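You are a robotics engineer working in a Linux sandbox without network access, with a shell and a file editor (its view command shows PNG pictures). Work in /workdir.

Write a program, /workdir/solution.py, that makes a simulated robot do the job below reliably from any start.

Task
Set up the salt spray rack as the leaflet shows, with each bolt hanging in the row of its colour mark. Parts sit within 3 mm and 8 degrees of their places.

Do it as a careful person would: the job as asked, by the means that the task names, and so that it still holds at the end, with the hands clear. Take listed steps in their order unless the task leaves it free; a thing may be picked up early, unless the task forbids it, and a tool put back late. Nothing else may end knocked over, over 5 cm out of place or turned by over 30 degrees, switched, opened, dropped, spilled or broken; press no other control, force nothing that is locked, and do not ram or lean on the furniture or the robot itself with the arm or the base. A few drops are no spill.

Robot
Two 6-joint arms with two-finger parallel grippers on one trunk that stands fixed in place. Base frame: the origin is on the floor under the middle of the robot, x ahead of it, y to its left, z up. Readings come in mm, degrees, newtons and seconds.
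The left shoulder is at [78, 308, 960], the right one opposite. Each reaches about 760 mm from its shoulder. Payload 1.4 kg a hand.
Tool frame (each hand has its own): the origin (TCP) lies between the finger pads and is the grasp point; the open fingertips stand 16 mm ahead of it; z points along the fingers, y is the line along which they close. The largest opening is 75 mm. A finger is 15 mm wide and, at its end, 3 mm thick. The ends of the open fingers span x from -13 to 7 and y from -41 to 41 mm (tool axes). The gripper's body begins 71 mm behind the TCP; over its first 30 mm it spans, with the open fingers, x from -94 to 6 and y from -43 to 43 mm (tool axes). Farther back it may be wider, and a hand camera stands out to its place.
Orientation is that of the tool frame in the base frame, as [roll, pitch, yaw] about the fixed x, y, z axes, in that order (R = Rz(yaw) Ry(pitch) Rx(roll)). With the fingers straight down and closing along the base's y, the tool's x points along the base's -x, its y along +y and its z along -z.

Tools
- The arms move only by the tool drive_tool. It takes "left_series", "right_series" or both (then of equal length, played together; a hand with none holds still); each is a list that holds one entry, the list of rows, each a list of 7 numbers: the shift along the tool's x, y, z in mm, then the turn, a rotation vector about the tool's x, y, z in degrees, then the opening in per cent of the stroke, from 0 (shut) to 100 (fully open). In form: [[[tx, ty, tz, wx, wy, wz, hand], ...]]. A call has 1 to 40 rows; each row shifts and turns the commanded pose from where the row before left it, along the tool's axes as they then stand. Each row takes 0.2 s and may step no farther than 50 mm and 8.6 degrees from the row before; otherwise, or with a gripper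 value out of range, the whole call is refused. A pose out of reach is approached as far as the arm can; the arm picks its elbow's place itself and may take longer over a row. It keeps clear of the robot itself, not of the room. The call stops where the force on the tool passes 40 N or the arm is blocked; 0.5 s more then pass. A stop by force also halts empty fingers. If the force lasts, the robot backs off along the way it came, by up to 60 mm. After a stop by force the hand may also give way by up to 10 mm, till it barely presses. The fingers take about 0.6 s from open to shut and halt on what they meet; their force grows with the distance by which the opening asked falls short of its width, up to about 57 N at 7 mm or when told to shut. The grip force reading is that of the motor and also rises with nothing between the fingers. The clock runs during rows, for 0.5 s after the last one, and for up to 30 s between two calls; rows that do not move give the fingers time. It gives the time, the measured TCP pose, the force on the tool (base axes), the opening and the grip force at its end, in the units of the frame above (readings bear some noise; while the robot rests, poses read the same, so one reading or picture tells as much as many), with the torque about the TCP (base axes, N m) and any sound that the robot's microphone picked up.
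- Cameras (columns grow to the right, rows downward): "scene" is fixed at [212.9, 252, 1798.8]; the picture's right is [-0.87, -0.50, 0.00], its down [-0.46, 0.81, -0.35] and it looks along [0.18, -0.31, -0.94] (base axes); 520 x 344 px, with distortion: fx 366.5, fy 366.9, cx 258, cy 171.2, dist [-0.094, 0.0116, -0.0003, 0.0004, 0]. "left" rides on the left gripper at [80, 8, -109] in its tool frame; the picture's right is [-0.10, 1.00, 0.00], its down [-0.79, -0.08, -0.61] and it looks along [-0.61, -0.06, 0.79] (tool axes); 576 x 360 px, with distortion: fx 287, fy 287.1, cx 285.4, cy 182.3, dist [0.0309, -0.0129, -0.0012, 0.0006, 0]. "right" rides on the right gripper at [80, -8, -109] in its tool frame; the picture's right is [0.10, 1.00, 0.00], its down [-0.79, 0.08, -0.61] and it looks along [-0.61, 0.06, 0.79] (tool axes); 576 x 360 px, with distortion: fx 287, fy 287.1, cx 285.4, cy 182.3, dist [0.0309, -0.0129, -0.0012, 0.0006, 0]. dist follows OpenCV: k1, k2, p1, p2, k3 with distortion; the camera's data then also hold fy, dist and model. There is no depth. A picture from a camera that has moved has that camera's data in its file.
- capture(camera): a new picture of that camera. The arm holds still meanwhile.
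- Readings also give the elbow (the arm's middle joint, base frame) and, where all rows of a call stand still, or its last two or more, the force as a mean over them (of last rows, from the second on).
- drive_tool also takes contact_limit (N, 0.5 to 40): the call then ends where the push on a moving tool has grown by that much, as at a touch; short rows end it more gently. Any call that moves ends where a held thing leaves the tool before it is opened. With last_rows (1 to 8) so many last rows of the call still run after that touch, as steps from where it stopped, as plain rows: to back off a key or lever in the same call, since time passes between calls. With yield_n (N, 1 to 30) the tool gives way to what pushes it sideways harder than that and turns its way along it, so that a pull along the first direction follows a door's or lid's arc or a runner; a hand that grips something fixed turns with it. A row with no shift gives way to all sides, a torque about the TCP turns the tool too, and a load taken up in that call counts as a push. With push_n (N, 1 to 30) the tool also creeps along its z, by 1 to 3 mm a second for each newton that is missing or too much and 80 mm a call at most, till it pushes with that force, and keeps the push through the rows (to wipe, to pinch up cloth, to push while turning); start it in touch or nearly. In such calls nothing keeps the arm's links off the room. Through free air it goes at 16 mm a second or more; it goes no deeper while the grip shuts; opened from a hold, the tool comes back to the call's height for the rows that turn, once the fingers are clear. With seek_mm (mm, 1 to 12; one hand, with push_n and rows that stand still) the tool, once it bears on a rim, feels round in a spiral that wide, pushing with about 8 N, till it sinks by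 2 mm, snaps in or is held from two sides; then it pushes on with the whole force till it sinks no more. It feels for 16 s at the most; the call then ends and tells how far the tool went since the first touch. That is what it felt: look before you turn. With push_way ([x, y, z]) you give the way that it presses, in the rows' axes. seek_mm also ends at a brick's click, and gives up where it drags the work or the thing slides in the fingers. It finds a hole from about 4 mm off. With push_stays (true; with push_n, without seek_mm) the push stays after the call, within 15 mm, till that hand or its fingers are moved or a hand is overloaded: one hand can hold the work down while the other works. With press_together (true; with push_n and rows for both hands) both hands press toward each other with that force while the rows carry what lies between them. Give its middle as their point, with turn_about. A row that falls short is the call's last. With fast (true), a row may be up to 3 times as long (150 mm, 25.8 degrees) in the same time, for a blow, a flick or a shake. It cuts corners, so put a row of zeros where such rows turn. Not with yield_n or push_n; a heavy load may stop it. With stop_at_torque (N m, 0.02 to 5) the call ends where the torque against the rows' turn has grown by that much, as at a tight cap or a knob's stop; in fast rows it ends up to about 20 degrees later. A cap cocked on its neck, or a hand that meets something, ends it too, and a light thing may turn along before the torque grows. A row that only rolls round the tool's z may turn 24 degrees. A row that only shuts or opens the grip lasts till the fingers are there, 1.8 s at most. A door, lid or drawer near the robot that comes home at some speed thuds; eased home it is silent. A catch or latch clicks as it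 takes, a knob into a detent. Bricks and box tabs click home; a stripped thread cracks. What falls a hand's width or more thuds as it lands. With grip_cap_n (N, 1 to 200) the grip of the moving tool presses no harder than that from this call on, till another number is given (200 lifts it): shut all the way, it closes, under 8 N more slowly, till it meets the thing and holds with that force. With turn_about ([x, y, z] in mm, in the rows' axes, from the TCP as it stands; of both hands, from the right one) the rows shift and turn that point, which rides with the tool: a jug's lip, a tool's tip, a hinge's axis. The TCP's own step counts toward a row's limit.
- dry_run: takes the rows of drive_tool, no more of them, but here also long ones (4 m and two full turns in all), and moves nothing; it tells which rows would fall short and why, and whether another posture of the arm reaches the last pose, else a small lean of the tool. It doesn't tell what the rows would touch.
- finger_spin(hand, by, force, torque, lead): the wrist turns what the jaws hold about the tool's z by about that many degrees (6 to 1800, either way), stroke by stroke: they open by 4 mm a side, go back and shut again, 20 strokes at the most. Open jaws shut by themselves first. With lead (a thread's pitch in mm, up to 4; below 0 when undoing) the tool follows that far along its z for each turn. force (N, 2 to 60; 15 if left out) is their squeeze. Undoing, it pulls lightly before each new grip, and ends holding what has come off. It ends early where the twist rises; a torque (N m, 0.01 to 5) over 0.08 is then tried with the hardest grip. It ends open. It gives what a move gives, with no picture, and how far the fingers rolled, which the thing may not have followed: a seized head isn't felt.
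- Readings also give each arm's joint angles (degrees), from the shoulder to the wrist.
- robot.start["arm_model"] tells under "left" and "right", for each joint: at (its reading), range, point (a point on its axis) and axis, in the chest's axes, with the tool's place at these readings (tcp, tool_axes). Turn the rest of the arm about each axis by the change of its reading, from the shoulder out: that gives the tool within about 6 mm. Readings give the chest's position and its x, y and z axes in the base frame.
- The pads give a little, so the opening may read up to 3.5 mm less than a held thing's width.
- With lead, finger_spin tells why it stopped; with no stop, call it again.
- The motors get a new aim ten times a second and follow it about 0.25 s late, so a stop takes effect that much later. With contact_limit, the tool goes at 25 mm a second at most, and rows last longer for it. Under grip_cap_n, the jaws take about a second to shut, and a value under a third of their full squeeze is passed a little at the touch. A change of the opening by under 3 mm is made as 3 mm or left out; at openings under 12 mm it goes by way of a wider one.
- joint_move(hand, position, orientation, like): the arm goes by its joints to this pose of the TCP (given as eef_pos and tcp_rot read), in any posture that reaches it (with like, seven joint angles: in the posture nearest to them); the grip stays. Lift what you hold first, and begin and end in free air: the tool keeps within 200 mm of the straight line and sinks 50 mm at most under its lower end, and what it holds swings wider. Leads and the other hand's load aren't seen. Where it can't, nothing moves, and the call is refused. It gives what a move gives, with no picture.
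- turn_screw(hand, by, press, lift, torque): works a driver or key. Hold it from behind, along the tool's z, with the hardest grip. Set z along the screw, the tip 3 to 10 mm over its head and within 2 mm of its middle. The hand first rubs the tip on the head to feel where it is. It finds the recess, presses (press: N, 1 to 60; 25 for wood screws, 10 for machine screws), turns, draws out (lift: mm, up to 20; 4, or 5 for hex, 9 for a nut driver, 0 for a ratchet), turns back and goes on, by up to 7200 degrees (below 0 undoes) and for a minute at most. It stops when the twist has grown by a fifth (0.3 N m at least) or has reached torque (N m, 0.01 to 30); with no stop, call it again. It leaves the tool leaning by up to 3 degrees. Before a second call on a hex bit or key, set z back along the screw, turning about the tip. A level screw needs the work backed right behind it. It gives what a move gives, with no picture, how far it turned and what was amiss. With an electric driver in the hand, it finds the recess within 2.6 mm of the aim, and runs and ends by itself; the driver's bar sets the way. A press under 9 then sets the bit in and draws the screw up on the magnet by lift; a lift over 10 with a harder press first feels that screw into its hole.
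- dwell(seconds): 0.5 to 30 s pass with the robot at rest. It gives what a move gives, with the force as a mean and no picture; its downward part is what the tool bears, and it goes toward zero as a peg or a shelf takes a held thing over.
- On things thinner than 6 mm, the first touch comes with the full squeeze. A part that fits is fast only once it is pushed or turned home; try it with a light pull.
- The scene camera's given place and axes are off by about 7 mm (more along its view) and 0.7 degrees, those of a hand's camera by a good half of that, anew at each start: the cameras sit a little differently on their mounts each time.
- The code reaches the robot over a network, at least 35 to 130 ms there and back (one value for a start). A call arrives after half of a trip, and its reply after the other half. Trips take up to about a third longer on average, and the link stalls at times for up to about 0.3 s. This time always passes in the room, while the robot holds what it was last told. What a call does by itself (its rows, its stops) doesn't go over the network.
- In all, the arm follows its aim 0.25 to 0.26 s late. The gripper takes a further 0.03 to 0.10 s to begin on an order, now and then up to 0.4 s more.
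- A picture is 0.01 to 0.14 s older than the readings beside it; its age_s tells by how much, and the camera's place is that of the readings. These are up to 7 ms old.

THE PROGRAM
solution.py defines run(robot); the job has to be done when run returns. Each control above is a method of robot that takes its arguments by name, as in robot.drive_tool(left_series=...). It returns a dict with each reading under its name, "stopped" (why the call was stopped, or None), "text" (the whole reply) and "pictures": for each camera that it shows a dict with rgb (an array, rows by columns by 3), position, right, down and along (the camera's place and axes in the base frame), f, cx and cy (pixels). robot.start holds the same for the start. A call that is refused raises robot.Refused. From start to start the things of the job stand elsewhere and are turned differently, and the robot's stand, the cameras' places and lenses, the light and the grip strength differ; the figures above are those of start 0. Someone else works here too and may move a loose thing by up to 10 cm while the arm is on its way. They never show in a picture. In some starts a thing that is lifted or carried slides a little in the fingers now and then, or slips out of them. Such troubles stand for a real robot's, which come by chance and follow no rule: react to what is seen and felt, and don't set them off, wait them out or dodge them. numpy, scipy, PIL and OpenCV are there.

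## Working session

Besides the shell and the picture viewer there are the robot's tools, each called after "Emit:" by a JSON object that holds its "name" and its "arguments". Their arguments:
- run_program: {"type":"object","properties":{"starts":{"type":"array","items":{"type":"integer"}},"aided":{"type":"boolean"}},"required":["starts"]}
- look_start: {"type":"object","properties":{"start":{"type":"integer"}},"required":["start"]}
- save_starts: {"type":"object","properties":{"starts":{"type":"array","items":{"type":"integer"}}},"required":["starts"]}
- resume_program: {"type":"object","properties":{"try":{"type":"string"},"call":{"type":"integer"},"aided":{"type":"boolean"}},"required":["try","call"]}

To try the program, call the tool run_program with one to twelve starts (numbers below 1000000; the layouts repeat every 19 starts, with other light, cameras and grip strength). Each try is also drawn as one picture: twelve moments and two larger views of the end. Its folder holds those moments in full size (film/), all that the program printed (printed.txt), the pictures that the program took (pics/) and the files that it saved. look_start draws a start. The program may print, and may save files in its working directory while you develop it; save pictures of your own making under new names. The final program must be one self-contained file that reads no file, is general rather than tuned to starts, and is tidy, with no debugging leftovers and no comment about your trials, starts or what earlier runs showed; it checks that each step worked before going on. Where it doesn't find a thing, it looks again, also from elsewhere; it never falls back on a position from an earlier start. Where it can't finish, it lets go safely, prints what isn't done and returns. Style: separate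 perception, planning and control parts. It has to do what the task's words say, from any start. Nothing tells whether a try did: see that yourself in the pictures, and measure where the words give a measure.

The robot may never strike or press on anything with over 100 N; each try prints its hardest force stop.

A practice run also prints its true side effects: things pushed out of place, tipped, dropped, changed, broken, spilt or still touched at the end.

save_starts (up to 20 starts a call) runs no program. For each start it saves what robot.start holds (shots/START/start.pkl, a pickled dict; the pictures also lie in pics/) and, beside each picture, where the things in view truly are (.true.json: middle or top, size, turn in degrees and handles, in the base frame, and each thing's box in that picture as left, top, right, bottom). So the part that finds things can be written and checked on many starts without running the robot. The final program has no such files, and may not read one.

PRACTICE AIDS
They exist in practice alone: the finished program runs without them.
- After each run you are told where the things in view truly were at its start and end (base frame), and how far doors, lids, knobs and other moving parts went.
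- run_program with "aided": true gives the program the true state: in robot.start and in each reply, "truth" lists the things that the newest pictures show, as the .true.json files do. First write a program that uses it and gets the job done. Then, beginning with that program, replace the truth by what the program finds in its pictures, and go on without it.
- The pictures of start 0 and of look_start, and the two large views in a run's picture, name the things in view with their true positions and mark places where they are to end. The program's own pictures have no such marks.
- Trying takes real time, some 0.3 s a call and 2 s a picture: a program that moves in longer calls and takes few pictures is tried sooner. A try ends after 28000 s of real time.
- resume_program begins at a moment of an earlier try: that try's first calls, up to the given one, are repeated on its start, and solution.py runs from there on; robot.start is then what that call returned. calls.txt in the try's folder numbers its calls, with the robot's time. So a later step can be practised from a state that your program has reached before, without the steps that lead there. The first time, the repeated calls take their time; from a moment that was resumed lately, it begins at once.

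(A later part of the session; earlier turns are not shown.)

```bash
cd /workdir; cat src/i_job.py dev/debug.py
```

```text
# ======================================================================================
# The job
# ======================================================================================

class Step:
    """One part of the rack: its kind and finish, and where it belongs in the base's frame."""

    def __init__(self, name, kind, place, depth, slide=0., finish=None, rests_on=None):
        self.name, self.kind, self.place, self.depth, self.slide = name, kind, place, depth, slide
        self.finish, self.rests_on = finish, rests_on
        self.tries = self.failures = 0
        self.passed = False

    def suits(self, part):
        return part.kind is self.kind and part.finish == self.finish

    def nominal(self, world):
        return Site(world.base, Pose(None, self.place), self.depth, self.slide)

    def part(self, world):
        """The part that sits in this step's place, if any. The first tries have to meet narrower limits."""
        limits = (3, 6.2) if self.passed or self.tries > 4 else (2.7, 4)
        return next((part for part in world.parts
                     if self.suits(part) and (self.nominal(world).error(part) < limits).all()), None)

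    def site(self, world):
        """The place, tied to the part that carries it."""
        site, carrier = self.nominal(world), self.rests_on and self.rests_on.part(world)
        if carrier is None:
            return site
        seat = self.rests_on.nominal(world).pose
        spins = carrier.pose @ carrier.kind.alike
        carrier.pose = spins[norm(turn_of(spins.R @ seat.R.T)).argmin()]
        return Site(carrier, seat.inv() @ site.pose, self.depth, self.slide)


def leaflet_steps(rows):
    """The steps in the leaflet's order; rows tells the row that is marked for each finish."""
    deck = Step('the deck', DECK, (0, DECK_Y, DECK_Z), 10)
    tube = Step('the collector tube', TUBE, (*SOCKET, BASE_Z - 11), 11)
    return [*(Step('a nut', NUT, (x, y, BASE_Z), 20, 6) for x, y in PINS),
            *(Step('a post', POST, (x, y, BASE_Z - 10), 10) for x, y in POST_HOLES), deck,
            *(Step(f'a {finish} bolt', BOLT, (x, DECK_Y + rows[finish], DECK_Z - 42.3), 50, 8, finish, deck)
              for finish in FINISHES for x in (34, -34)),
            tube, Step('the funnel', FUNNEL, (*SOCKET, 830.5), 11, rests_on=tube)]


class Job:
    """Finds the things, and brings them to their places one after the other."""

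    TRIES = 14

    def __init__(self, robot, board):
        self.world = World(board)
        self.workers = [Worker(robot, name, self.world) for name in ('left', 'right')]
        self.steps = []
        self.rng = np.random.default_rng(2)

    def take_turn(self, worker):
        """Gives the work place to one arm."""
        for other in self.workers:
            if other is not worker:
                other.park()
        return worker

    def survey(self, worker, area, limit, near=330.):
        """Views of an area (x0, x1, y0, y1 in the board's frame)."""
        targets = self.world.board(grid(*area, 0, 30).reshape(-1, 3))
        targets[:, 2] = np.clip(15 - self.world.relief().gap(targets), 775, 850)
        return self.take_turn(worker).survey(targets, limit, near)

    def berths(self):
        """Parts, posed in all the holes and seats in which one may have come to sit."""
        seats = [(kind, (*hole, BOARD_Z)) for kind in (BOLT, POST) for hole in BLOCK_HOLES]
        seats += [(POST, (*seat, BOARD_Z + 2)) for seat in POST_SEATS]
        seats += [(DECK, DECK_SEAT), (TUBE, (*TUBE_SEAT, BOARD_Z)), (FUNNEL, (*FUNNEL_SEAT, BOARD_Z))]
        return ([Part(step.kind, step.site(self.world).pose) for step in self.steps]
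                + [Part(kind, self.world.board @ Pose(None, place)) for kind, place in seats])

    def digest(self, views, hints):
        """Checks the known parts against the views and looks for the missing ones; keeps so many new hints."""
        world = self.world
        roofed = any(step.kind is DECK and step.part(world) for step in self.steps)
        world.audit(views, [part for part in world.parts if not (roofed and part.kind is POST)])
        doubts = world.discover(views, self.berths(), thorough=bool(self.steps))
        world.hints = world.hints + doubts[:hints] if world.missing() else []

    def look_around(self):
        left, right = self.workers
        for worker in self.workers:
            worker.park()
            worker.calibrate()
        views, rows = [], None
        for _ in range(3):
            views += self.survey(left, (-100, 160, -100, 380), 4) + self.survey(right, (-190, 190, -520, -40), 8)
            self.digest(views, 2)
            rows = self.world.read_marks(views)
            if rows and self.world.leaflet:
                break
        if not rows:
            raise Trouble('the colour marks do not show')
        self.steps = leaflet_steps(rows)

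    def search(self):
        """Looks closely at the first hint or, if there is none, all over the table."""
        left, right = self.workers
        if self.world.hints:
            x, y, _ = self.world.board.inv()(self.world.hints.pop(0))
            self.digest(self.survey(left if y > 60 else right, (x - 105, x + 105, y - 105, y + 105), 5, 260), 0)
        else:
            self.digest(self.survey(left, (-220, 200, -40, 560), 6) + self.survey(right, (-220, 200, -580, 40), 10), 2)

    def plan(self, step, parts, loose):
        """The next carry for a step: of a loose part that is in its place, else of one of these parts,
        else, if none can be gripped, of a loose neighbour."""
        def whim(count):
            return self.rng.uniform(0, min(4 * step.failures, 12), count)

        trackers, site = [worker.tracker for worker in self.workers], step.site(self.world)
        blockers = [part for part in loose if site.is_blocked(step.kind, part)]
        strays = [part for part in blockers if part not in parts or len(blockers) > 1]
        parts = [part for part in parts if part in blockers] or parts
        neighbours = [other for other in loose if other.kind is not DECK
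                      and any(0 < norm(other.middle - part.middle) < 90 for part in parts)]
        for choice, goal in ((strays, None), (parts, site), (neighbours, None)):
            hops = [hop for hop in (plan_hop(self.world, trackers, part, goal, whim) for part in choice) if hop]
            if hops:
                return min(hops, key=lambda hop: hop.cost)
        raise Trouble(f'there is no way to grip {step.name}')

    def work_on(self, step):
        """One search or one carry toward getting a step done."""
        world = self.world
        placed = [other.part(world) for other in self.steps]
        loose = [part for part in world.parts if part not in placed]
        parts = [part for part in loose if step.suits(part)]
        if world.hints or not parts or any(step.nominal(world).is_blocked(step.kind, part) for part in world.lost):
            return self.search()
        hop = self.plan(step, parts, loose)
        worker = self.take_turn(next(worker for worker in self.workers if worker.tracker is hop.tracker))
        try:
            worker.pick(hop)
            worker.put(hop.site)
        finally:
            worker.recover()

    def undone(self):
        for step in self.steps:
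            step.passed = step.part(self.world) is not None
        return [step for step in self.steps if not step.passed]

    def build(self):
        """Works on the first step that is not done, till all are."""
        while self.undone():
            step = self.undone()[0]
            step.tries += 1
            if step.tries > self.TRIES:
                raise Trouble(f'too many tries for {step.name}')
            print('STEP', step.name, step.place, 'try', step.tries)  # DEBUG
            if step.failures > 6: raise Trouble('debug cap')  # DEBUG
            try:
                self.work_on(step)
            except Trouble as trouble:
                print(f'{step.name}: {trouble}')
                step.failures += 1

    def run(self):
        try:
            self.look_around()
            for _ in range(3):
                self.build()
                self.digest(self.survey(self.workers[1], (-60, 60, -130, 130), 4, 240), 0)
                if not self.undone():
                    break
        except Trouble as trouble:
            print('Giving up:', trouble)
        for worker in self.workers:
            try:
                worker.park()
            except Trouble as trouble:
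                print(f'The {worker.arm.name} hand is not parked: {trouble}')
        for step in self.undone():
            print('Not done:', step.name)
        print('The rack is set up.' if self.steps and not self.undone() else 'The rack is not finished.')


def run(robot):
    """Finds the board, in the scene's picture or else in the hands' pictures, and does the job."""
    remember_truth(robot)  # DEBUG
    board = None
    for camera in ('scene', 'scene', 'right', 'left'):
        board = board or find_board(View(robot.capture(camera=camera)['pictures'][camera]))
    if board is None:
        print('The rack is not begun: its board does not show.')
    else:
        Job(robot, board).run()


import pickle, time
np.set_printoptions(precision=2, suppress=True, linewidth=170)
import builtins
def print(*values):
    text = ' '.join(str(v) for v in values)
    with open('log.txt', 'a') as f: f.write(text + '\n')
    if not text.startswith((' ', 'STEP')): builtins.print(text)
COUNT, TRUE, TRACES = [0], {}, []
CENTRES = {'nut': 7, 'bolt': 30, 'tube': 42.5, 'funnel': 24, 'post': 38, 'deck': 15}
def remember_truth(robot):
    for t in robot.start.get('truth') or []:
        if t['name'].endswith('base') or t['name'].endswith('board'): TRUE['base'] = t['centre']
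def truth_of(worker, part):
    if not getattr(worker, 'truth', None) or 'base' not in TRUE: return None
    W = worker.world.board @ Pose(None, (-TRUE['base'][0], -TRUE['base'][1], 0))
    c = part.pose(vec(0, 0, CENTRES[part.kind.name]))
    ts = [t for t in worker.truth if t['name'].split()[-1] == part.kind.name]
    if not ts: return None
    t = min(ts, key=lambda t: norm(W(vec(*t['centre'])) - c))
    return c - W(vec(*t['centre'])), t
def check_held(worker):
    r = truth_of(worker, worker.carried()[0])
    if r: print('      held err', r[0], 'tilt', round(angle(worker.carried()[0].pose.axis, UP), 1), r[1].get('tilt'))
def log_trace(arm, path, driven, free):
    TRACES.append((arm.name, np.array(path), arm.joints, driven, free, arm.opening, arm.order))
    pickle.dump(TRACES, open('traces.pkl', 'wb'))
def note(tag, worker, view, *values):
    COUNT[0] += 1
    print('   ', tag, COUNT[0], worker.arm.name[0], 't', worker.arm.reply['time_s'], *values)
    for part in worker.world.parts:
        r = view.sees(part.middle) and truth_of(worker, part)
        if r and 3 < norm(r[0]) and not getattr(part, 'told', 0) and COUNT[0] > 12 and norm(part.middle - view.pose.p) < 300:
            part.told = 1; print('      OFF', part.kind.name, part.middle, r[0], r[1].get('tilt'))
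    with open(f'v{COUNT[0]:03d}.pkl', 'wb') as f:
        pickle.dump(dict(rgb=cv2.imencode('.png', view.rgb)[1], focal=view.focal, centre=view.centre, R=view.pose.R, p=view.pose.p, board=(worker.world.board.R, worker.world.board.p),
                         mount=(worker.camera.mount.R, worker.camera.mount.p), opening=worker.arm.opening, truth=getattr(worker, 'truth', None), base=TRUE.get('base'),
                         parts=[(p.kind.name, p.pose.R, p.pose.p) for p in worker.world.parts + worker.carried()]), f)
```

Emit:
{"name": "run_program", "arguments": {"starts": [130,139,140,141,142,143]}}

```text
start 130: the program ran to its end; ended at 734 s after 429 calls; force stops 0; side effects: none; picture: runs/023_start130/film.png
truly, at the start (base frame, mm): plated sample nut middle [371.0, -352.0, 754.0], turned 17.0 degrees; plated sample nut middle [390.0, -85.0, 759.0], turned -147.0 degrees; rack post middle [430.0, 365.0, 792.0], turned -90.0 degrees; rack post middle [430.0, 313.0, 792.0], turned -90.0 degrees; rack post middle [430.0, 261.0, 792.0], turned -90.0 degrees; rack post middle [430.0, 209.0, 792.0], turned -90.0 degrees; rack deck middle [560.0, 290.0, 775.0], turned -90.0 degrees; zinc sample bolt middle [677.0, -152.0, 770.0], turned 108.0 degrees; zinc sample bolt middle [359.0, -245.0, 770.0], turned -166.0 degrees; yellow sample bolt middle [668.0, -85.0, 770.0], turned -122.0 degrees; yellow sample bolt middle [621.0, -344.0, 782.0], turned -155.0 degrees; black sample bolt middle [619.0, -244.0, 782.0], turned 100.0 degrees; black sample bolt middle [409.0, -152.0, 782.0], turned 2.0 degrees; fog collector tube middle [697.0, -292.0, 756.0], turned -91.0 degrees; fog collector funnel middle [469.0, -424.0, 764.0], turned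 166.0 degrees; salt spray rack base middle [510.0, 15.0, 770.0], turned -90.0 degrees
truly, at the end (base frame, mm): plated sample nut middle [474.0, -104.0, 775.0], turned 151.0 degrees; plated sample nut middle [474.0, -59.0, 775.0], turned -90.0 degrees; rack post middle [555.0, 137.0, 796.0], turned -119.0 degrees; rack post middle [467.0, -13.0, 796.0], turned -121.0 degrees; rack post middle [467.0, 137.0, 796.0], turned -104.0 degrees; rack post middle [555.0, -13.0, 796.0], turned -106.0 degrees; rack deck middle [511.0, 62.0, 839.0], turned -90.0 degrees; zinc sample bolt middle [476.0, 107.0, 812.0], turned 149.0 degrees; zinc sample bolt middle [545.0, 107.0, 812.0], turned -150.0 degrees; yellow sample bolt middle [476.0, 62.0, 812.0], turned -149.0 degrees; yellow sample bolt middle [545.0, 62.0, 812.0], turned -149.0 degrees; black sample bolt middle [545.0, 17.0, 812.0], turned 149.0 degrees; black sample bolt middle [477.0, 17.0, 812.0], turned 31.0 degrees; fog collector tube middle [538.0, -83.0, 799.0], turned -141.0 degrees; fog collector funnel middle [538.0, -84.0, 854.0], turned -149.0 degrees
the bolt does not show where it was set down
a yellow bolt: a move was stopped: it was out of reach
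The rack is set up.

start 139: the program ran to its end; ended at 603 s after 357 calls; force stops 0; side effects: none; picture: runs/023_start139/film.png
truly, at the start (base frame, mm): plated sample nut middle [507.0, -509.0, 759.0], turned 80.0 degrees; plated sample nut middle [321.0, -499.0, 754.0], turned -147.0 degrees; rack post middle [380.0, 215.0, 792.0], turned -90.0 degrees; rack post middle [380.0, 163.0, 792.0], turned -90.0 degrees; rack post middle [380.0, 111.0, 792.0], turned -90.0 degrees; rack post middle [380.0, 59.0, 792.0], turned -90.0 degrees; rack deck middle [510.0, 140.0, 775.0], turned -90.0 degrees; zinc sample bolt middle [449.0, -583.0, 770.0], turned -156.0 degrees; zinc sample bolt middle [607.0, -267.0, 770.0], turned 147.0 degrees; yellow sample bolt middle [438.0, -391.0, 782.0], turned 6.0 degrees; yellow sample bolt middle [456.0, -444.0, 782.0], turned 65.0 degrees; black sample bolt middle [443.0, -313.0, 782.0], turned 141.0 degrees; black sample bolt middle [601.0, -476.0, 770.0], turned -112.0 degrees; fog collector tube middle [268.0, -310.0, 756.0], turned -93.0 degrees; fog collector funnel middle [277.0, -424.0, 760.0], turned 76.0 degrees; salt spray rack base middle [460.0, -135.0, 770.0], turned -90.0 degrees
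truly, at the end (base frame, mm): plated sample nut middle [424.0, -209.0, 775.0], turned -150.0 degrees; plated sample nut middle [424.0, -254.0, 775.0], turned -150.0 degrees; rack post middle [416.0, -13.0, 796.0], turned -119.0 degrees; rack post middle [416.0, -163.0, 796.0], turned -135.0 degrees; rack post middle [504.0, -13.0, 796.0], turned -119.0 degrees; rack post middle [504.0, -163.0, 796.0], turned -123.0 degrees; rack deck middle [460.0, -88.0, 839.0], turned -90.0 degrees; zinc sample bolt middle [426.0, -43.0, 812.0], turned -90.0 degrees; zinc sample bolt middle [494.0, -42.0, 812.0], turned -147.0 degrees; yellow sample bolt middle [426.0, -88.0, 812.0], turned 28.0 degrees; yellow sample bolt middle [494.0, -87.0, 812.0], turned 96.0 degrees; black sample bolt middle [494.0, -132.0, 812.0], turned 148.0 degrees; black sample bolt middle [426.0, -132.0, 812.0], turned -90.0 degrees; fog collector tube middle [488.0, -233.0, 799.0], turned 150.0 degrees; fog collector funnel middle [489.0, -233.0, 854.0], turned -13.0 degrees; orange cloth middle [579.0, -632.0, 761.0], its own corners [[646.0, -605.0, 757.0], [626.0, -717.0, 762.0], [633.0, -661.0, 792.0], [542.0, -546.0, 741.0]], 22% lying open
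The rack is set up.

start 140: the program ran to its end; ended at 1179 s after 704 calls; force stops 0; side effects: none; picture: runs/023_start140/film.png
truly, at the start (base frame, mm): plated sample nut middle [308.0, -172.0, 759.0], turned -109.0 degrees; plated sample nut middle [489.0, -124.0, 759.0], turned 59.0 degrees; rack post middle [280.0, 365.0, 792.0], turned -90.0 degrees; rack post middle [280.0, 313.0, 792.0], turned -90.0 degrees; rack post middle [280.0, 261.0, 792.0], turned -90.0 degrees; rack post middle [280.0, 209.0, 792.0], turned -90.0 degrees; rack deck middle [410.0, 290.0, 775.0], turned -90.0 degrees; zinc sample bolt middle [369.0, -343.0, 782.0], turned -16.0 degrees; zinc sample bolt middle [548.0, -241.0, 750.0], turned 40.0 degrees; yellow sample bolt middle [189.0, -163.0, 770.0], turned 135.0 degrees; yellow sample bolt middle [240.0, -423.0, 770.0], turned -123.0 degrees; black sample bolt middle [337.0, -240.0, 782.0], turned -87.0 degrees; black sample bolt middle [338.0, -417.0, 770.0], turned 128.0 degrees; fog collector tube middle [513.0, -321.0, 782.0], turned 42.0 degrees; fog collector funnel middle [203.0, -312.0, 764.0], turned -15.0 degrees; salt spray rack base middle [360.0, 15.0, 770.0], turned -90.0 degrees
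truly, at the end (base frame, mm): plated sample nut middle [325.0, -59.0, 775.0], turned -91.0 degrees; plated sample nut middle [324.0, -104.0, 775.0], turned -90.0 degrees; rack post middle [404.0, -13.0, 796.0], turned -151.0 degrees; rack post middle [404.0, 137.0, 796.0], turned -120.0 degrees; rack post middle [316.0, -13.0, 796.0], turned -122.0 degrees; rack post middle [316.0, 137.0, 796.0], turned -106.0 degrees; rack deck middle [360.0, 62.0, 839.0], turned -90.0 degrees; zinc sample bolt middle [394.0, 106.0, 812.0], turned -30.0 degrees; zinc sample bolt middle [327.0, 107.0, 812.0], turned 151.0 degrees; yellow sample bolt middle [325.0, 62.0, 812.0], turned 88.0 degrees; yellow sample bolt middle [393.0, 62.0, 812.0], turned -31.0 degrees; black sample bolt middle [326.0, 17.0, 812.0], turned -150.0 degrees; black sample bolt middle [394.0, 17.0, 812.0], turned -150.0 degrees; fog collector tube middle [389.0, -83.0, 799.0], turned 72.0 degrees; fog collector funnel middle [389.0, -83.0, 854.0], turned -75.0 degrees; orange cloth middle [479.0, -482.0, 761.0], its own corners [[546.0, -455.0, 757.0], [526.0, -567.0, 762.0], [533.0, -511.0, 792.0], [442.0, -396.0, 741.0]], 22% lying open
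a nut: the nut is not where it was
a yellow bolt: the bolt is not where it was
the bolt does not go into its place
the bolt does not go into its place
the bolt does not go into its place
the bolt does not go into its place
a yellow bolt: a place is out of reach
The rack is set up.

start 141: the program ran to its end; ended at 513 s after 319 calls; force stops 0; side effects: none; picture: runs/023_start141/film.png
truly, at the start (base frame, mm): plated sample nut middle [260.0, -394.0, 747.0], turned 89.0 degrees; plated sample nut middle [574.0, -184.0, 747.0], turned -119.0 degrees; rack post middle [330.0, 265.0, 792.0], turned -90.0 degrees; rack post middle [330.0, 213.0, 792.0], turned -90.0 degrees; rack post middle [330.0, 161.0, 792.0], turned -90.0 degrees; rack post middle [330.0, 109.0, 792.0], turned -90.0 degrees; rack deck middle [460.0, 190.0, 775.0], turned -90.0 degrees; zinc sample bolt middle [511.0, -193.0, 782.0], turned 25.0 degrees; zinc sample bolt middle [264.0, -343.0, 770.0], turned -115.0 degrees; yellow sample bolt middle [237.0, -268.0, 770.0], turned 81.0 degrees; yellow sample bolt middle [391.0, -511.0, 770.0], turned 79.0 degrees; black sample bolt middle [589.0, -406.0, 770.0], turned 48.0 degrees; black sample bolt middle [321.0, -505.0, 770.0], turned -146.0 degrees; fog collector tube middle [237.0, -453.0, 782.0], turned 11.0 degrees; fog collector funnel middle [558.0, -286.0, 764.0], turned -109.0 degrees; salt spray rack base middle [410.0, -85.0, 770.0], turned -90.0 degrees
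truly, at the end (base frame, mm): plated sample nut middle [374.0, -204.0, 775.0], turned 150.0 degrees; plated sample nut middle [374.0, -159.0, 775.0], turned -150.0 degrees; rack post middle [366.0, 37.0, 796.0], turned -135.0 degrees; rack post middle [454.0, 37.0, 796.0], turned -106.0 degrees; rack post middle [365.0, -113.0, 796.0], turned -105.0 degrees; rack post middle [453.0, -114.0, 796.0], turned -121.0 degrees; rack deck middle [409.0, -38.0, 839.0], turned -90.0 degrees; zinc sample bolt middle [444.0, 7.0, 812.0], turned 91.0 degrees; zinc sample bolt middle [375.0, 7.0, 812.0], turned -31.0 degrees; yellow sample bolt middle [376.0, -38.0, 812.0], turned 88.0 degrees; yellow sample bolt middle [443.0, -38.0, 812.0], turned 88.0 degrees; black sample bolt middle [374.0, -83.0, 812.0], turned 88.0 degrees; black sample bolt middle [443.0, -84.0, 812.0], turned -32.0 degrees; fog collector tube middle [437.0, -184.0, 799.0], turned 72.0 degrees; fog collector funnel middle [438.0, -184.0, 854.0], turned -94.0 degrees; orange cloth middle [529.0, -582.0, 761.0], its own corners [[596.0, -555.0, 757.0], [576.0, -667.0, 762.0], [583.0, -611.0, 792.0], [492.0, -496.0, 741.0]], 22% lying open
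The rack is set up.

start 142: the program ran to its end; ended at 669 s after 389 calls; force stops 0; side effects: none; picture: runs/023_start142/film.png
truly, at the start (base frame, mm): plated sample nut middle [490.0, -409.0, 747.0], turned 21.0 degrees; plated sample nut middle [354.0, -269.0, 747.0], turned 164.0 degrees; rack post middle [430.0, 365.0, 792.0], turned -90.0 degrees; rack post middle [430.0, 313.0, 792.0], turned -90.0 degrees; rack post middle [430.0, 261.0, 792.0], turned -90.0 degrees; rack post middle [430.0, 209.0, 792.0], turned -90.0 degrees; rack deck middle [560.0, 290.0, 775.0], turned -90.0 degrees; zinc sample bolt middle [429.0, -243.0, 782.0], turned -146.0 degrees; zinc sample bolt middle [493.0, -308.0, 782.0], turned 91.0 degrees; yellow sample bolt middle [652.0, -311.0, 770.0], turned -88.0 degrees; yellow sample bolt middle [413.0, -404.0, 770.0], turned -68.0 degrees; black sample bolt middle [686.0, -255.0, 770.0], turned 82.0 degrees; black sample bolt middle [504.0, -361.0, 782.0], turned 92.0 degrees; fog collector tube middle [334.0, -206.0, 756.0], turned 119.0 degrees; fog collector funnel middle [653.0, -157.0, 764.0], turned 78.0 degrees; salt spray rack base middle [510.0, 15.0, 770.0], turned -90.0 degrees
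truly, at the end (base frame, mm): plated sample nut middle [476.0, -59.0, 775.0], turned -149.0 degrees; plated sample nut middle [476.0, -105.0, 775.0], turned 90.0 degrees; rack post middle [467.0, -14.0, 796.0], turned -150.0 degrees; rack post middle [467.0, 136.0, 796.0], turned -106.0 degrees; rack post middle [555.0, -13.0, 796.0], turned -105.0 degrees; rack deck middle [511.0, 61.0, 839.0], turned -90.0 degrees; zinc sample bolt middle [477.0, 107.0, 812.0], turned 92.0 degrees; zinc sample bolt middle [546.0, 107.0, 812.0], turned 149.0 degrees; yellow sample bolt middle [478.0, 62.0, 812.0], turned -29.0 degrees; yellow sample bolt middle [545.0, 62.0, 812.0], turned -30.0 degrees; black sample bolt middle [478.0, 16.0, 812.0], turned 151.0 degrees; black sample bolt middle [546.0, 16.0, 812.0], turned 150.0 degrees; fog collector tube middle [539.0, -83.0, 799.0], turned -21.0 degrees; fog collector funnel middle [539.0, -83.0, 854.0], turned 95.0 degrees
a zinc bolt: the bolt is not where it was
a zinc bolt: a move was stopped: it was out of reach
The rack is set up.

start 143: the program ran to its end; ended at 641 s after 391 calls; force stops 1, the hardest at 42 N; side effects: none; picture: runs/023_start143/film.png
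truly, at the start (base frame, mm): plated sample nut middle [313.0, -402.0, 752.0], turned 92.0 degrees; plated sample nut middle [312.0, -144.0, 747.0], turned 66.0 degrees; rack post middle [380.0, 315.0, 792.0], turned -90.0 degrees; rack post middle [380.0, 263.0, 792.0], turned -90.0 degrees; rack post middle [380.0, 211.0, 792.0], turned -90.0 degrees; rack post middle [380.0, 159.0, 792.0], turned -90.0 degrees; rack deck middle [510.0, 240.0, 775.0], turned -90.0 degrees; zinc sample bolt middle [322.0, -327.0, 770.0], turned 102.0 degrees; zinc sample bolt middle [307.0, -282.0, 770.0], turned 22.0 degrees; yellow sample bolt middle [437.0, -213.0, 782.0], turned 57.0 degrees; yellow sample bolt middle [338.0, -457.0, 770.0], turned 84.0 degrees; black sample bolt middle [413.0, -472.0, 770.0], turned 154.0 degrees; black sample bolt middle [610.0, -189.0, 770.0], turned 77.0 degrees; fog collector tube middle [368.0, -188.0, 794.0], turned -19.0 degrees; fog collector funnel middle [604.0, -297.0, 764.0], turned -172.0 degrees; salt spray rack work board middle [460.0, -35.0, 761.0], turned -90.0 degrees
truly, at the end (base frame, mm): plated sample nut middle [424.0, -154.0, 775.0], turned -90.0 degrees; plated sample nut middle [425.0, -109.0, 775.0], turned 31.0 degrees; rack post middle [417.0, -63.0, 796.0], turned -135.0 degrees; rack post middle [416.0, 87.0, 796.0], turned -105.0 degrees; rack post middle [505.0, 87.0, 796.0], turned -105.0 degrees; rack deck middle [461.0, 11.0, 839.0], turned -90.0 degrees; zinc sample bolt middle [427.0, 56.0, 812.0], turned -149.0 degrees; zinc sample bolt middle [495.0, 56.0, 812.0], turned 33.0 degrees; yellow sample bolt middle [494.0, 11.0, 812.0], turned 32.0 degrees; yellow sample bolt middle [426.0, 11.0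, 812.0], turned 88.0 degrees; black sample bolt middle [494.0, -33.0, 812.0], turned -148.0 degrees; black sample bolt middle [427.0, -33.0, 812.0], turned 91.0 degrees; fog collector tube middle [489.0, -133.0, 799.0], turned -17.0 degrees; fog collector funnel middle [489.0, -132.0, 854.0], turned -156.0 degrees; orange cloth middle [579.0, -532.0, 761.0], its own corners [[646.0, -505.0, 757.0], [626.0, -617.0, 762.0], [633.0, -561.0, 792.0], [542.0, -446.0, 741.0]], 22% lying open
a nut: a move was stopped: stopped in row 28 (right hand): the force on the tool passed its limit at 42 N (the readings are from after the stop); the commanded pose is now the measured one
The rack is set up.
```

```bash
cd /workdir; grep -nE "audit lost|STEP.*try [2-9]|SLID|openness|^[a-zA-Z].*:" runs/023_start143/log.txt | cut -c1-220; grep -n "force on the tool" -B30 -A25 runs/023_start143/log.txt | cut -c1-220
```

```text
40:    openness 12.7
65:    inspect SLID 0.54 0.74 43 42 4.1 [-0.01 -0.02 -0.01 -0.02  0.01 -0.  ] [ -4.63   0.06   0.22  -0.21 -14.44  -0.64]
67:    inspect SLID 0.53 0.62 42 44 1.5 [ 0.06  0.04  0.04 -0.01  0.   -0.01] [-3.35  0.51  5.74 -0.4  -0.92 -0.18]
90:    inspect SLID 0.6 0.65 39 42 4.0 [ 0.01 -0.01  0.01 -0.   -0.    0.  ] [ 4.95 -0.59 -0.92  2.05 16.72  2.  ]
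110:    inspect SLID 0.56 0.79 57 58 3.1 [ 0.    0.    0.01  0.01 -0.03 -0.01] [ 2.65 -0.01 -1.07 -0.02  0.43 -0.08]
121:    inspect SLID 0.15 0.62 46 52 9.2 [ 0.05 -0.49 -0.05 -0.34  0.05 -0.21] [ 0.75  0.22 -4.37 -3.28 36.74 -0.1 ]
133:a nut: a move was stopped: stopped in row 28 (right hand): the force on the tool passed its limit at 42 N (the readings are from after the stop); the commanded pose is now the measured one
134:STEP a nut (-35.0, -119.0, 768.0) try 2
153:STEP a nut (-35.0, -119.0, 768.0) try 3
446:    openness 5.5
463:    openness 4.5
500:    openness 5.5
103-    gripped 26.7 41.0
104-    look 25 r t 155.7 0.53 48 [-0.22  0.12 -0.2   0.03 -0.   -0.05]
105-    inspect  0.59 0.61 58 53 0.3 [-0.55 -0.06 -0.13  0.   -1.74 -0.04] [-0.54 -0.03 -0.24 -0.03 -2.9  -0.09]
106-    reach [-0.2  -0.6   3.76  0.04  0.25 -0.05]
107-    look 26 r t 157.4 0.54 61 [ 0.03 -0.1   0.41  0.   -0.01 -0.03]
108-    inspect  0.66 0.67 57 58 0.2 [-0.09 -0.04  0.05 -0.03 -0.62 -0.01] [-0.26 -0.01  0.23 -0.05 -1.33 -0.01]
109-    look 27 r t 165.0 0.59 352 [ 0.66  0.18  0.22 -0.05  0.09  0.06]
110-    inspect SLID 0.56 0.79 57 58 3.1 [ 0.    0.    0.01  0.01 -0.03 -0.01] [ 2.65 -0.01 -1.07 -0.02  0.43 -0.08]
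111-    look 28 r t 168.2 0.59 351 [0.02 0.66 0.17 0.03 0.07 0.12]
112-    inspect  0.8 0.81 58 57 0.2 [ 0.   -0.   -0.   -0.01 -0.    0.01] [ 0.59 -0.05 -0.86 -0.06 -0.1   0.11]
113-    refit base 0.68 173 [-0.03 -0.09  0.01  0.    0.   -0.02]
114-    hover 2.7 [-1.38  1.34 28.11  0.02  0.32  0.39]
115-    lower 12 [ 0.63 -0.63 18.44 -0.26 -0.49 -0.32] [-3.5, 0.6, 6.7]
116-    lower 5.4 [ 1.98  0.03 14.71 -0.48 -1.08  0.07] [-3.4, 0.6, 8.6]
117-    lower 1.4 [ 3.23 -0.22 12.32 -0.73 -1.53 -0.41] [-7.3, -2.7, 7.5]
118-    lower -2.6 [ 3.61 -0.91  9.37 -0.88 -1.77 -0.42] [-5.2, 1.0, 9.1]
119-    lower -6.6 [ 3.83 -0.89  9.1  -1.15 -2.2  -0.51] [-7.2, 0.1, 12.0]
120-    look 29 r t 177.1 0.59 254 [-0.15 -0.01  0.84 -0.1  -0.13  0.08]
121-    inspect SLID 0.15 0.62 46 52 9.2 [ 0.05 -0.49 -0.05 -0.34  0.05 -0.21] [ 0.75  0.22 -4.37 -3.28 36.74 -0.1 ]
122-      seen 0 [ 0.22  1.4  13.47 18.68 28.57  2.53]
123-    reach [-0.01 -0.01 -0.02 -0.    0.01  0.1 ]
124-    look 30 r t 187.2 0.63 88 [-3.79  2.12  0.89 -0.06 -0.05  0.55]
125-    inspect  0.58 0.57 62 62 0.4 [-0.1  -0.04 -0.01 -0.08 -0.13 -0.1 ] [-0.43 -0.03  0.49 -0.15 -1.38 -0.41]
126-    look 31 r t 196.1 0.58 13 [0. 0. 0. 0. 0. 0.]
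127-    inspect  0.62 0.62 62 62 0.8 [ 0.05  0.01  0.04 -0.   -0.   -0.01] [-0.82  0.07  0.87 -0.08 -1.92 -0.07]
128-    hover 0.0 [ 1.31 -0.22  5.7   0.27 -0.51 -0.14]
129-    lower -1.0 [-1.42  0.94  0.99  0.04 -0.02 -0.08] [-2.0, 2.6, 4.0]
130-    look 32 r t 201.2 0.61 16 [0. 0. 0. 0. 0. 0.]
131-    refit nut 0.71 83 [-0.46  1.05  0.19 -0.35 -0.34 -0.33]
132-    placed [1.17 0.59]
133:a nut: a move was stopped: stopped in row 28 (right hand): the force on the tool passed its limit at 42 N (the readings are from after the stop); the commanded pose is now the measured one
134-STEP a nut (-35.0, -119.0, 768.0) try 2
135-  hop 33.3 take 4.7 direct 63.8 arm -1 width 27.7 at 7.0 tilt 40 skew 0 (array([ 306., -594.,  745.]), array([0.3 , 0.3 , 0.91]))
136-    look 33 r t 210.0 0.51 29 [0. 0. 0. 0. 0. 0.]
137-    arrive [ 1.9  -1.97 -1.53 -0.44 -0.09 -0.12]
138-    refit nut 0.63 74 [-0.63  0.18 -0.01  0.14  0.06  0.71]
139-    at grip [-1.3   1.08 -0.08] [ 0.   -0.   -0.03]
140-    gripped 26.6 42.0
141-    look 34 r t 215.6 0.44 31 [0. 0. 0. 0. 0. 0.]
142-    inspect  0.5 0.6 55 48 2.6 [-0.25  0.42 -0.04 -0.06 -0.12 -0.12] [ 1.74 -0.    0.79 -0.03  9.09  0.41]
143-    reach [ 0.39 -0.24 -1.31 -0.08 -0.09  0.1 ]
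144-    look 35 r t 217.6 0.49 31 [0. 0. 0. 0. 0. 0.]
145-    inspect  0.61 0.64 56 54 0.3 [-0.01  0.01 -0.11  0.03 -0.11 -0.1 ] [ 0.91 -0.04 -1.5   0.15 -0.27 -0.46]
146-    look 36 r t 225.4 0.64 18 [0. 0. 0. 0. 0. 0.]
147-    inspect  0.73 0.77 56 54 0.5 [ 0.   -0.06  0.01 -0.   -0.01 -0.01] [-0.22 -0.18 -0.35  0.17 -1.78  0.12]
148-    hover 0.0 [ 0.12  0.69  8.14  0.29  0.07 -0.16]
149-    lower -1.0 [ 0.34 -0.57 -0.4  -0.37  0.1  -0.  ] [-0.5, 0.0, 2.3]
150-    look 37 r t 230.1 0.66 24 [0. 0. 0. 0. 0. 0.]
151-    refit nut 0.87 60 [-0.22 -1.11 -0.08 -0.2   0.2  -0.06]
152-    placed [ 4.54 24.72]
153-STEP a nut (-35.0, -119.0, 768.0) try 3
154-  hop 2.8 take 1.4 direct 2.8 arm -1 width 24.0 at 7.0 tilt 0 skew 0 goal
155-    look 38 r t 236.0 0.56 14 [0. 0. 0. 0. 0. 0.]
156-    arrive [ 1.53  2.64 -1.65  0.3   0.06  0.14]
157-    refit nut 0.67 78 [ 1.31  1.04  0.03  0.02 -0.19  1.55]
158-    at grip [ 0.45 -0.38  0.65] [ 0.34 -0.   -0.02]
```

```bash
cd /workdir; for s in 130 140 142; do echo == $s; grep -nE "audit lost|STEP.*try [2-9]|SLID|openness|^[a-zA-Z].*:|^the " runs/023_start$s/log.txt | cut -c1-200; done
```

```text
== 130
39:    openness -1.8
122:    inspect SLID 0.59 0.67 56 55 1.8 [ 0.83  0.14 -0.55 -0.11  0.32  0.09] [-0.22  0.13  1.87 -0.77 -2.17 -0.31]
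265:    inspect SLID 0.58 0.64 64 65 1.3 [-0.    0.02 -0.01 -0.03  0.01  0.02] [ 0.82  0.28  0.18 -0.12  3.59  0.32]
349:the bolt does not show where it was set down
350:a yellow bolt: a move was stopped: it was out of reach
351:STEP a yellow bolt (-34, 47.0, 781.7) try 2
358:    openness 8.5
386:STEP a yellow bolt (-34, 47.0, 781.7) try 3
403:    openness 5.2
423:    inspect SLID 0.52 0.68 42 42 1.6 [-0.43 -0.55  0.37  0.23 -0.18 -0.22] [ 1.   -1.04 -0.21  0.23  3.17 -1.24]
468:    openness 3.3
475:    inspect SLID 0.67 0.8 26 29 2.7 [-0.23 -0.58 -0.12  0.09  0.08  0.27] [-8.11  0.01  7.88  0.08 -0.26  0.45]
482:    openness 3.5
484:STEP the collector tube (28.0, -98.0, 757.0) try 2
489:    openness 4.5
499:    inspect SLID 0.49 0.68 42 39 6.2 [ 0.   -0.07 -0.    0.02  0.   -0.05] [ 2.84 -0.33  0.08  0.01  0.75 -0.36]
507:    inspect SLID 0.35 0.72 37 37 2.2 [-0.01  0.36 -0.05 -0.07  0.02  0.18] [ 0.91  1.21 -4.52 -0.07  3.88  0.83]
522:    openness 9.5
559:    openness 3.5
== 140
41:    openness 5.2
79:a nut: the nut is not where it was
80:STEP a nut (-35.0, -119.0, 768.0) try 2
87:    openness 6.5
103:STEP a nut (-35.0, -119.0, 768.0) try 3
272:STEP a zinc bolt (34, 92.0, 781.7) try 2
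319:STEP a zinc bolt (-34, 92.0, 781.7) try 2
370:a yellow bolt: the bolt is not where it was
371:STEP a yellow bolt (-34, 47.0, 781.7) try 2
382:STEP a yellow bolt (-34, 47.0, 781.7) try 3
395:    inspect SLID 0.24 0.67 41 44 5.1 [ 0.09 -0.02  0.04  0.01  0.03  0.01] [ 5.19 -1.5   2.19  1.84  4.61  0.31]
397:    inspect SLID 0.59 0.67 44 49 3.1 [ 0.02 -0.07  0.02  0.03  0.    0.02] [ 4.46 -0.29  0.64  0.16  4.32  0.11]
410:    inspect SLID 0.49 0.66 49 39 2.7 [-0.02  0.03  0.   -0.02 -0.02 -0.  ] [-6.4   0.3   3.95 -0.02 -3.62 -0.03]
425:    inspect SLID 0.5 0.64 47 40 1.3 [-0.04 -0.03 -0.01  0.02 -0.02  0.01] [-3.76  0.43  3.46 -0.16 -1.43 -0.11]
440:    inspect SLID 0.52 0.67 47 39 1.3 [-0.02  0.   -0.    0.   -0.01  0.  ] [-3.8   0.61  3.68 -0.19 -1.38 -0.21]
482:the bolt does not go into its place
485:    inspect SLID 0.52 0.59 45 50 3.9 [-0.27 -0.03 -0.03 -0.07 -0.13  0.13] [ 5.24  0.2   0.3  -0.15  4.87  0.07]
487:    inspect SLID 0.34 0.52 50 45 4.1 [ 0.   -0.05  0.    0.03 -0.    0.  ] [-7.73 -0.62  2.59  0.82 -5.48  0.28]
500:    inspect SLID 0.49 0.56 45 49 2.3 [ 0.01 -0.08  0.03  0.04  0.    0.01] [ 3.13 -0.92  0.55  0.71  3.09  0.26]
520:    inspect SLID 0.31 0.46 44 46 3.9 [-0.03 -0.21  1.72  0.02  0.03  0.01] [ 4.62 -0.74  3.94  0.56  5.45 -0.4 ]
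582:the bolt does not go into its place
685:the bolt does not go into its place
789:the bolt does not go into its place
790:a yellow bolt: a place is out of reach
791:STEP a yellow bolt (-34, 47.0, 781.7) try 4
798:    openness 12.1
802:  audit lost bolt [ 333.39 -201.09  788.16]
824:STEP a yellow bolt (-34, 47.0, 781.7) try 5
841:    inspect SLID 0.36 0.55 59 60 1.4 [-0.03 -0.01 -0.02  0.   -0.    0.02] [-0.34 -0.05 -1.59  0.17  3.1   0.17]
899:STEP a black bolt (-34, 2.0, 781.7) try 2
928:    openness 5.5
944:    openness 4.5
980:    openness 5.5
== 142
57:    openness 10.0
76:    openness 6.5
108:STEP a nut (-35.0, -74.0, 768.0) try 2
273:a zinc bolt: the bolt is not where it was
274:STEP a zinc bolt (34, 92.0, 781.7) try 2
281:    openness 10.5
314:STEP a zinc bolt (34, 92.0, 781.7) try 3
355:a zinc bolt: a move was stopped: it was out of reach
356:STEP a zinc bolt (-34, 92.0, 781.7) try 2
363:    openness 7.5
387:STEP a zinc bolt (-34, 92.0, 781.7) try 3
456:    inspect SLID 0.68 0.76 63 63 1.3 [-0.13  0.1  -0.02 -0.06 -0.05  0.03] [-1.92  0.23  1.91 -0.14 -3.46  0.17]
526:    openness 4.5
530:    inspect SLID 0.56 0.74 40 40 1.4 [-0.04  0.13  0.31  0.11 -0.26 -0.24] [-0.89  0.09  2.47  0.   -0.19 -0.03]
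542:    openness 3.5
579:    openness 6.5
```

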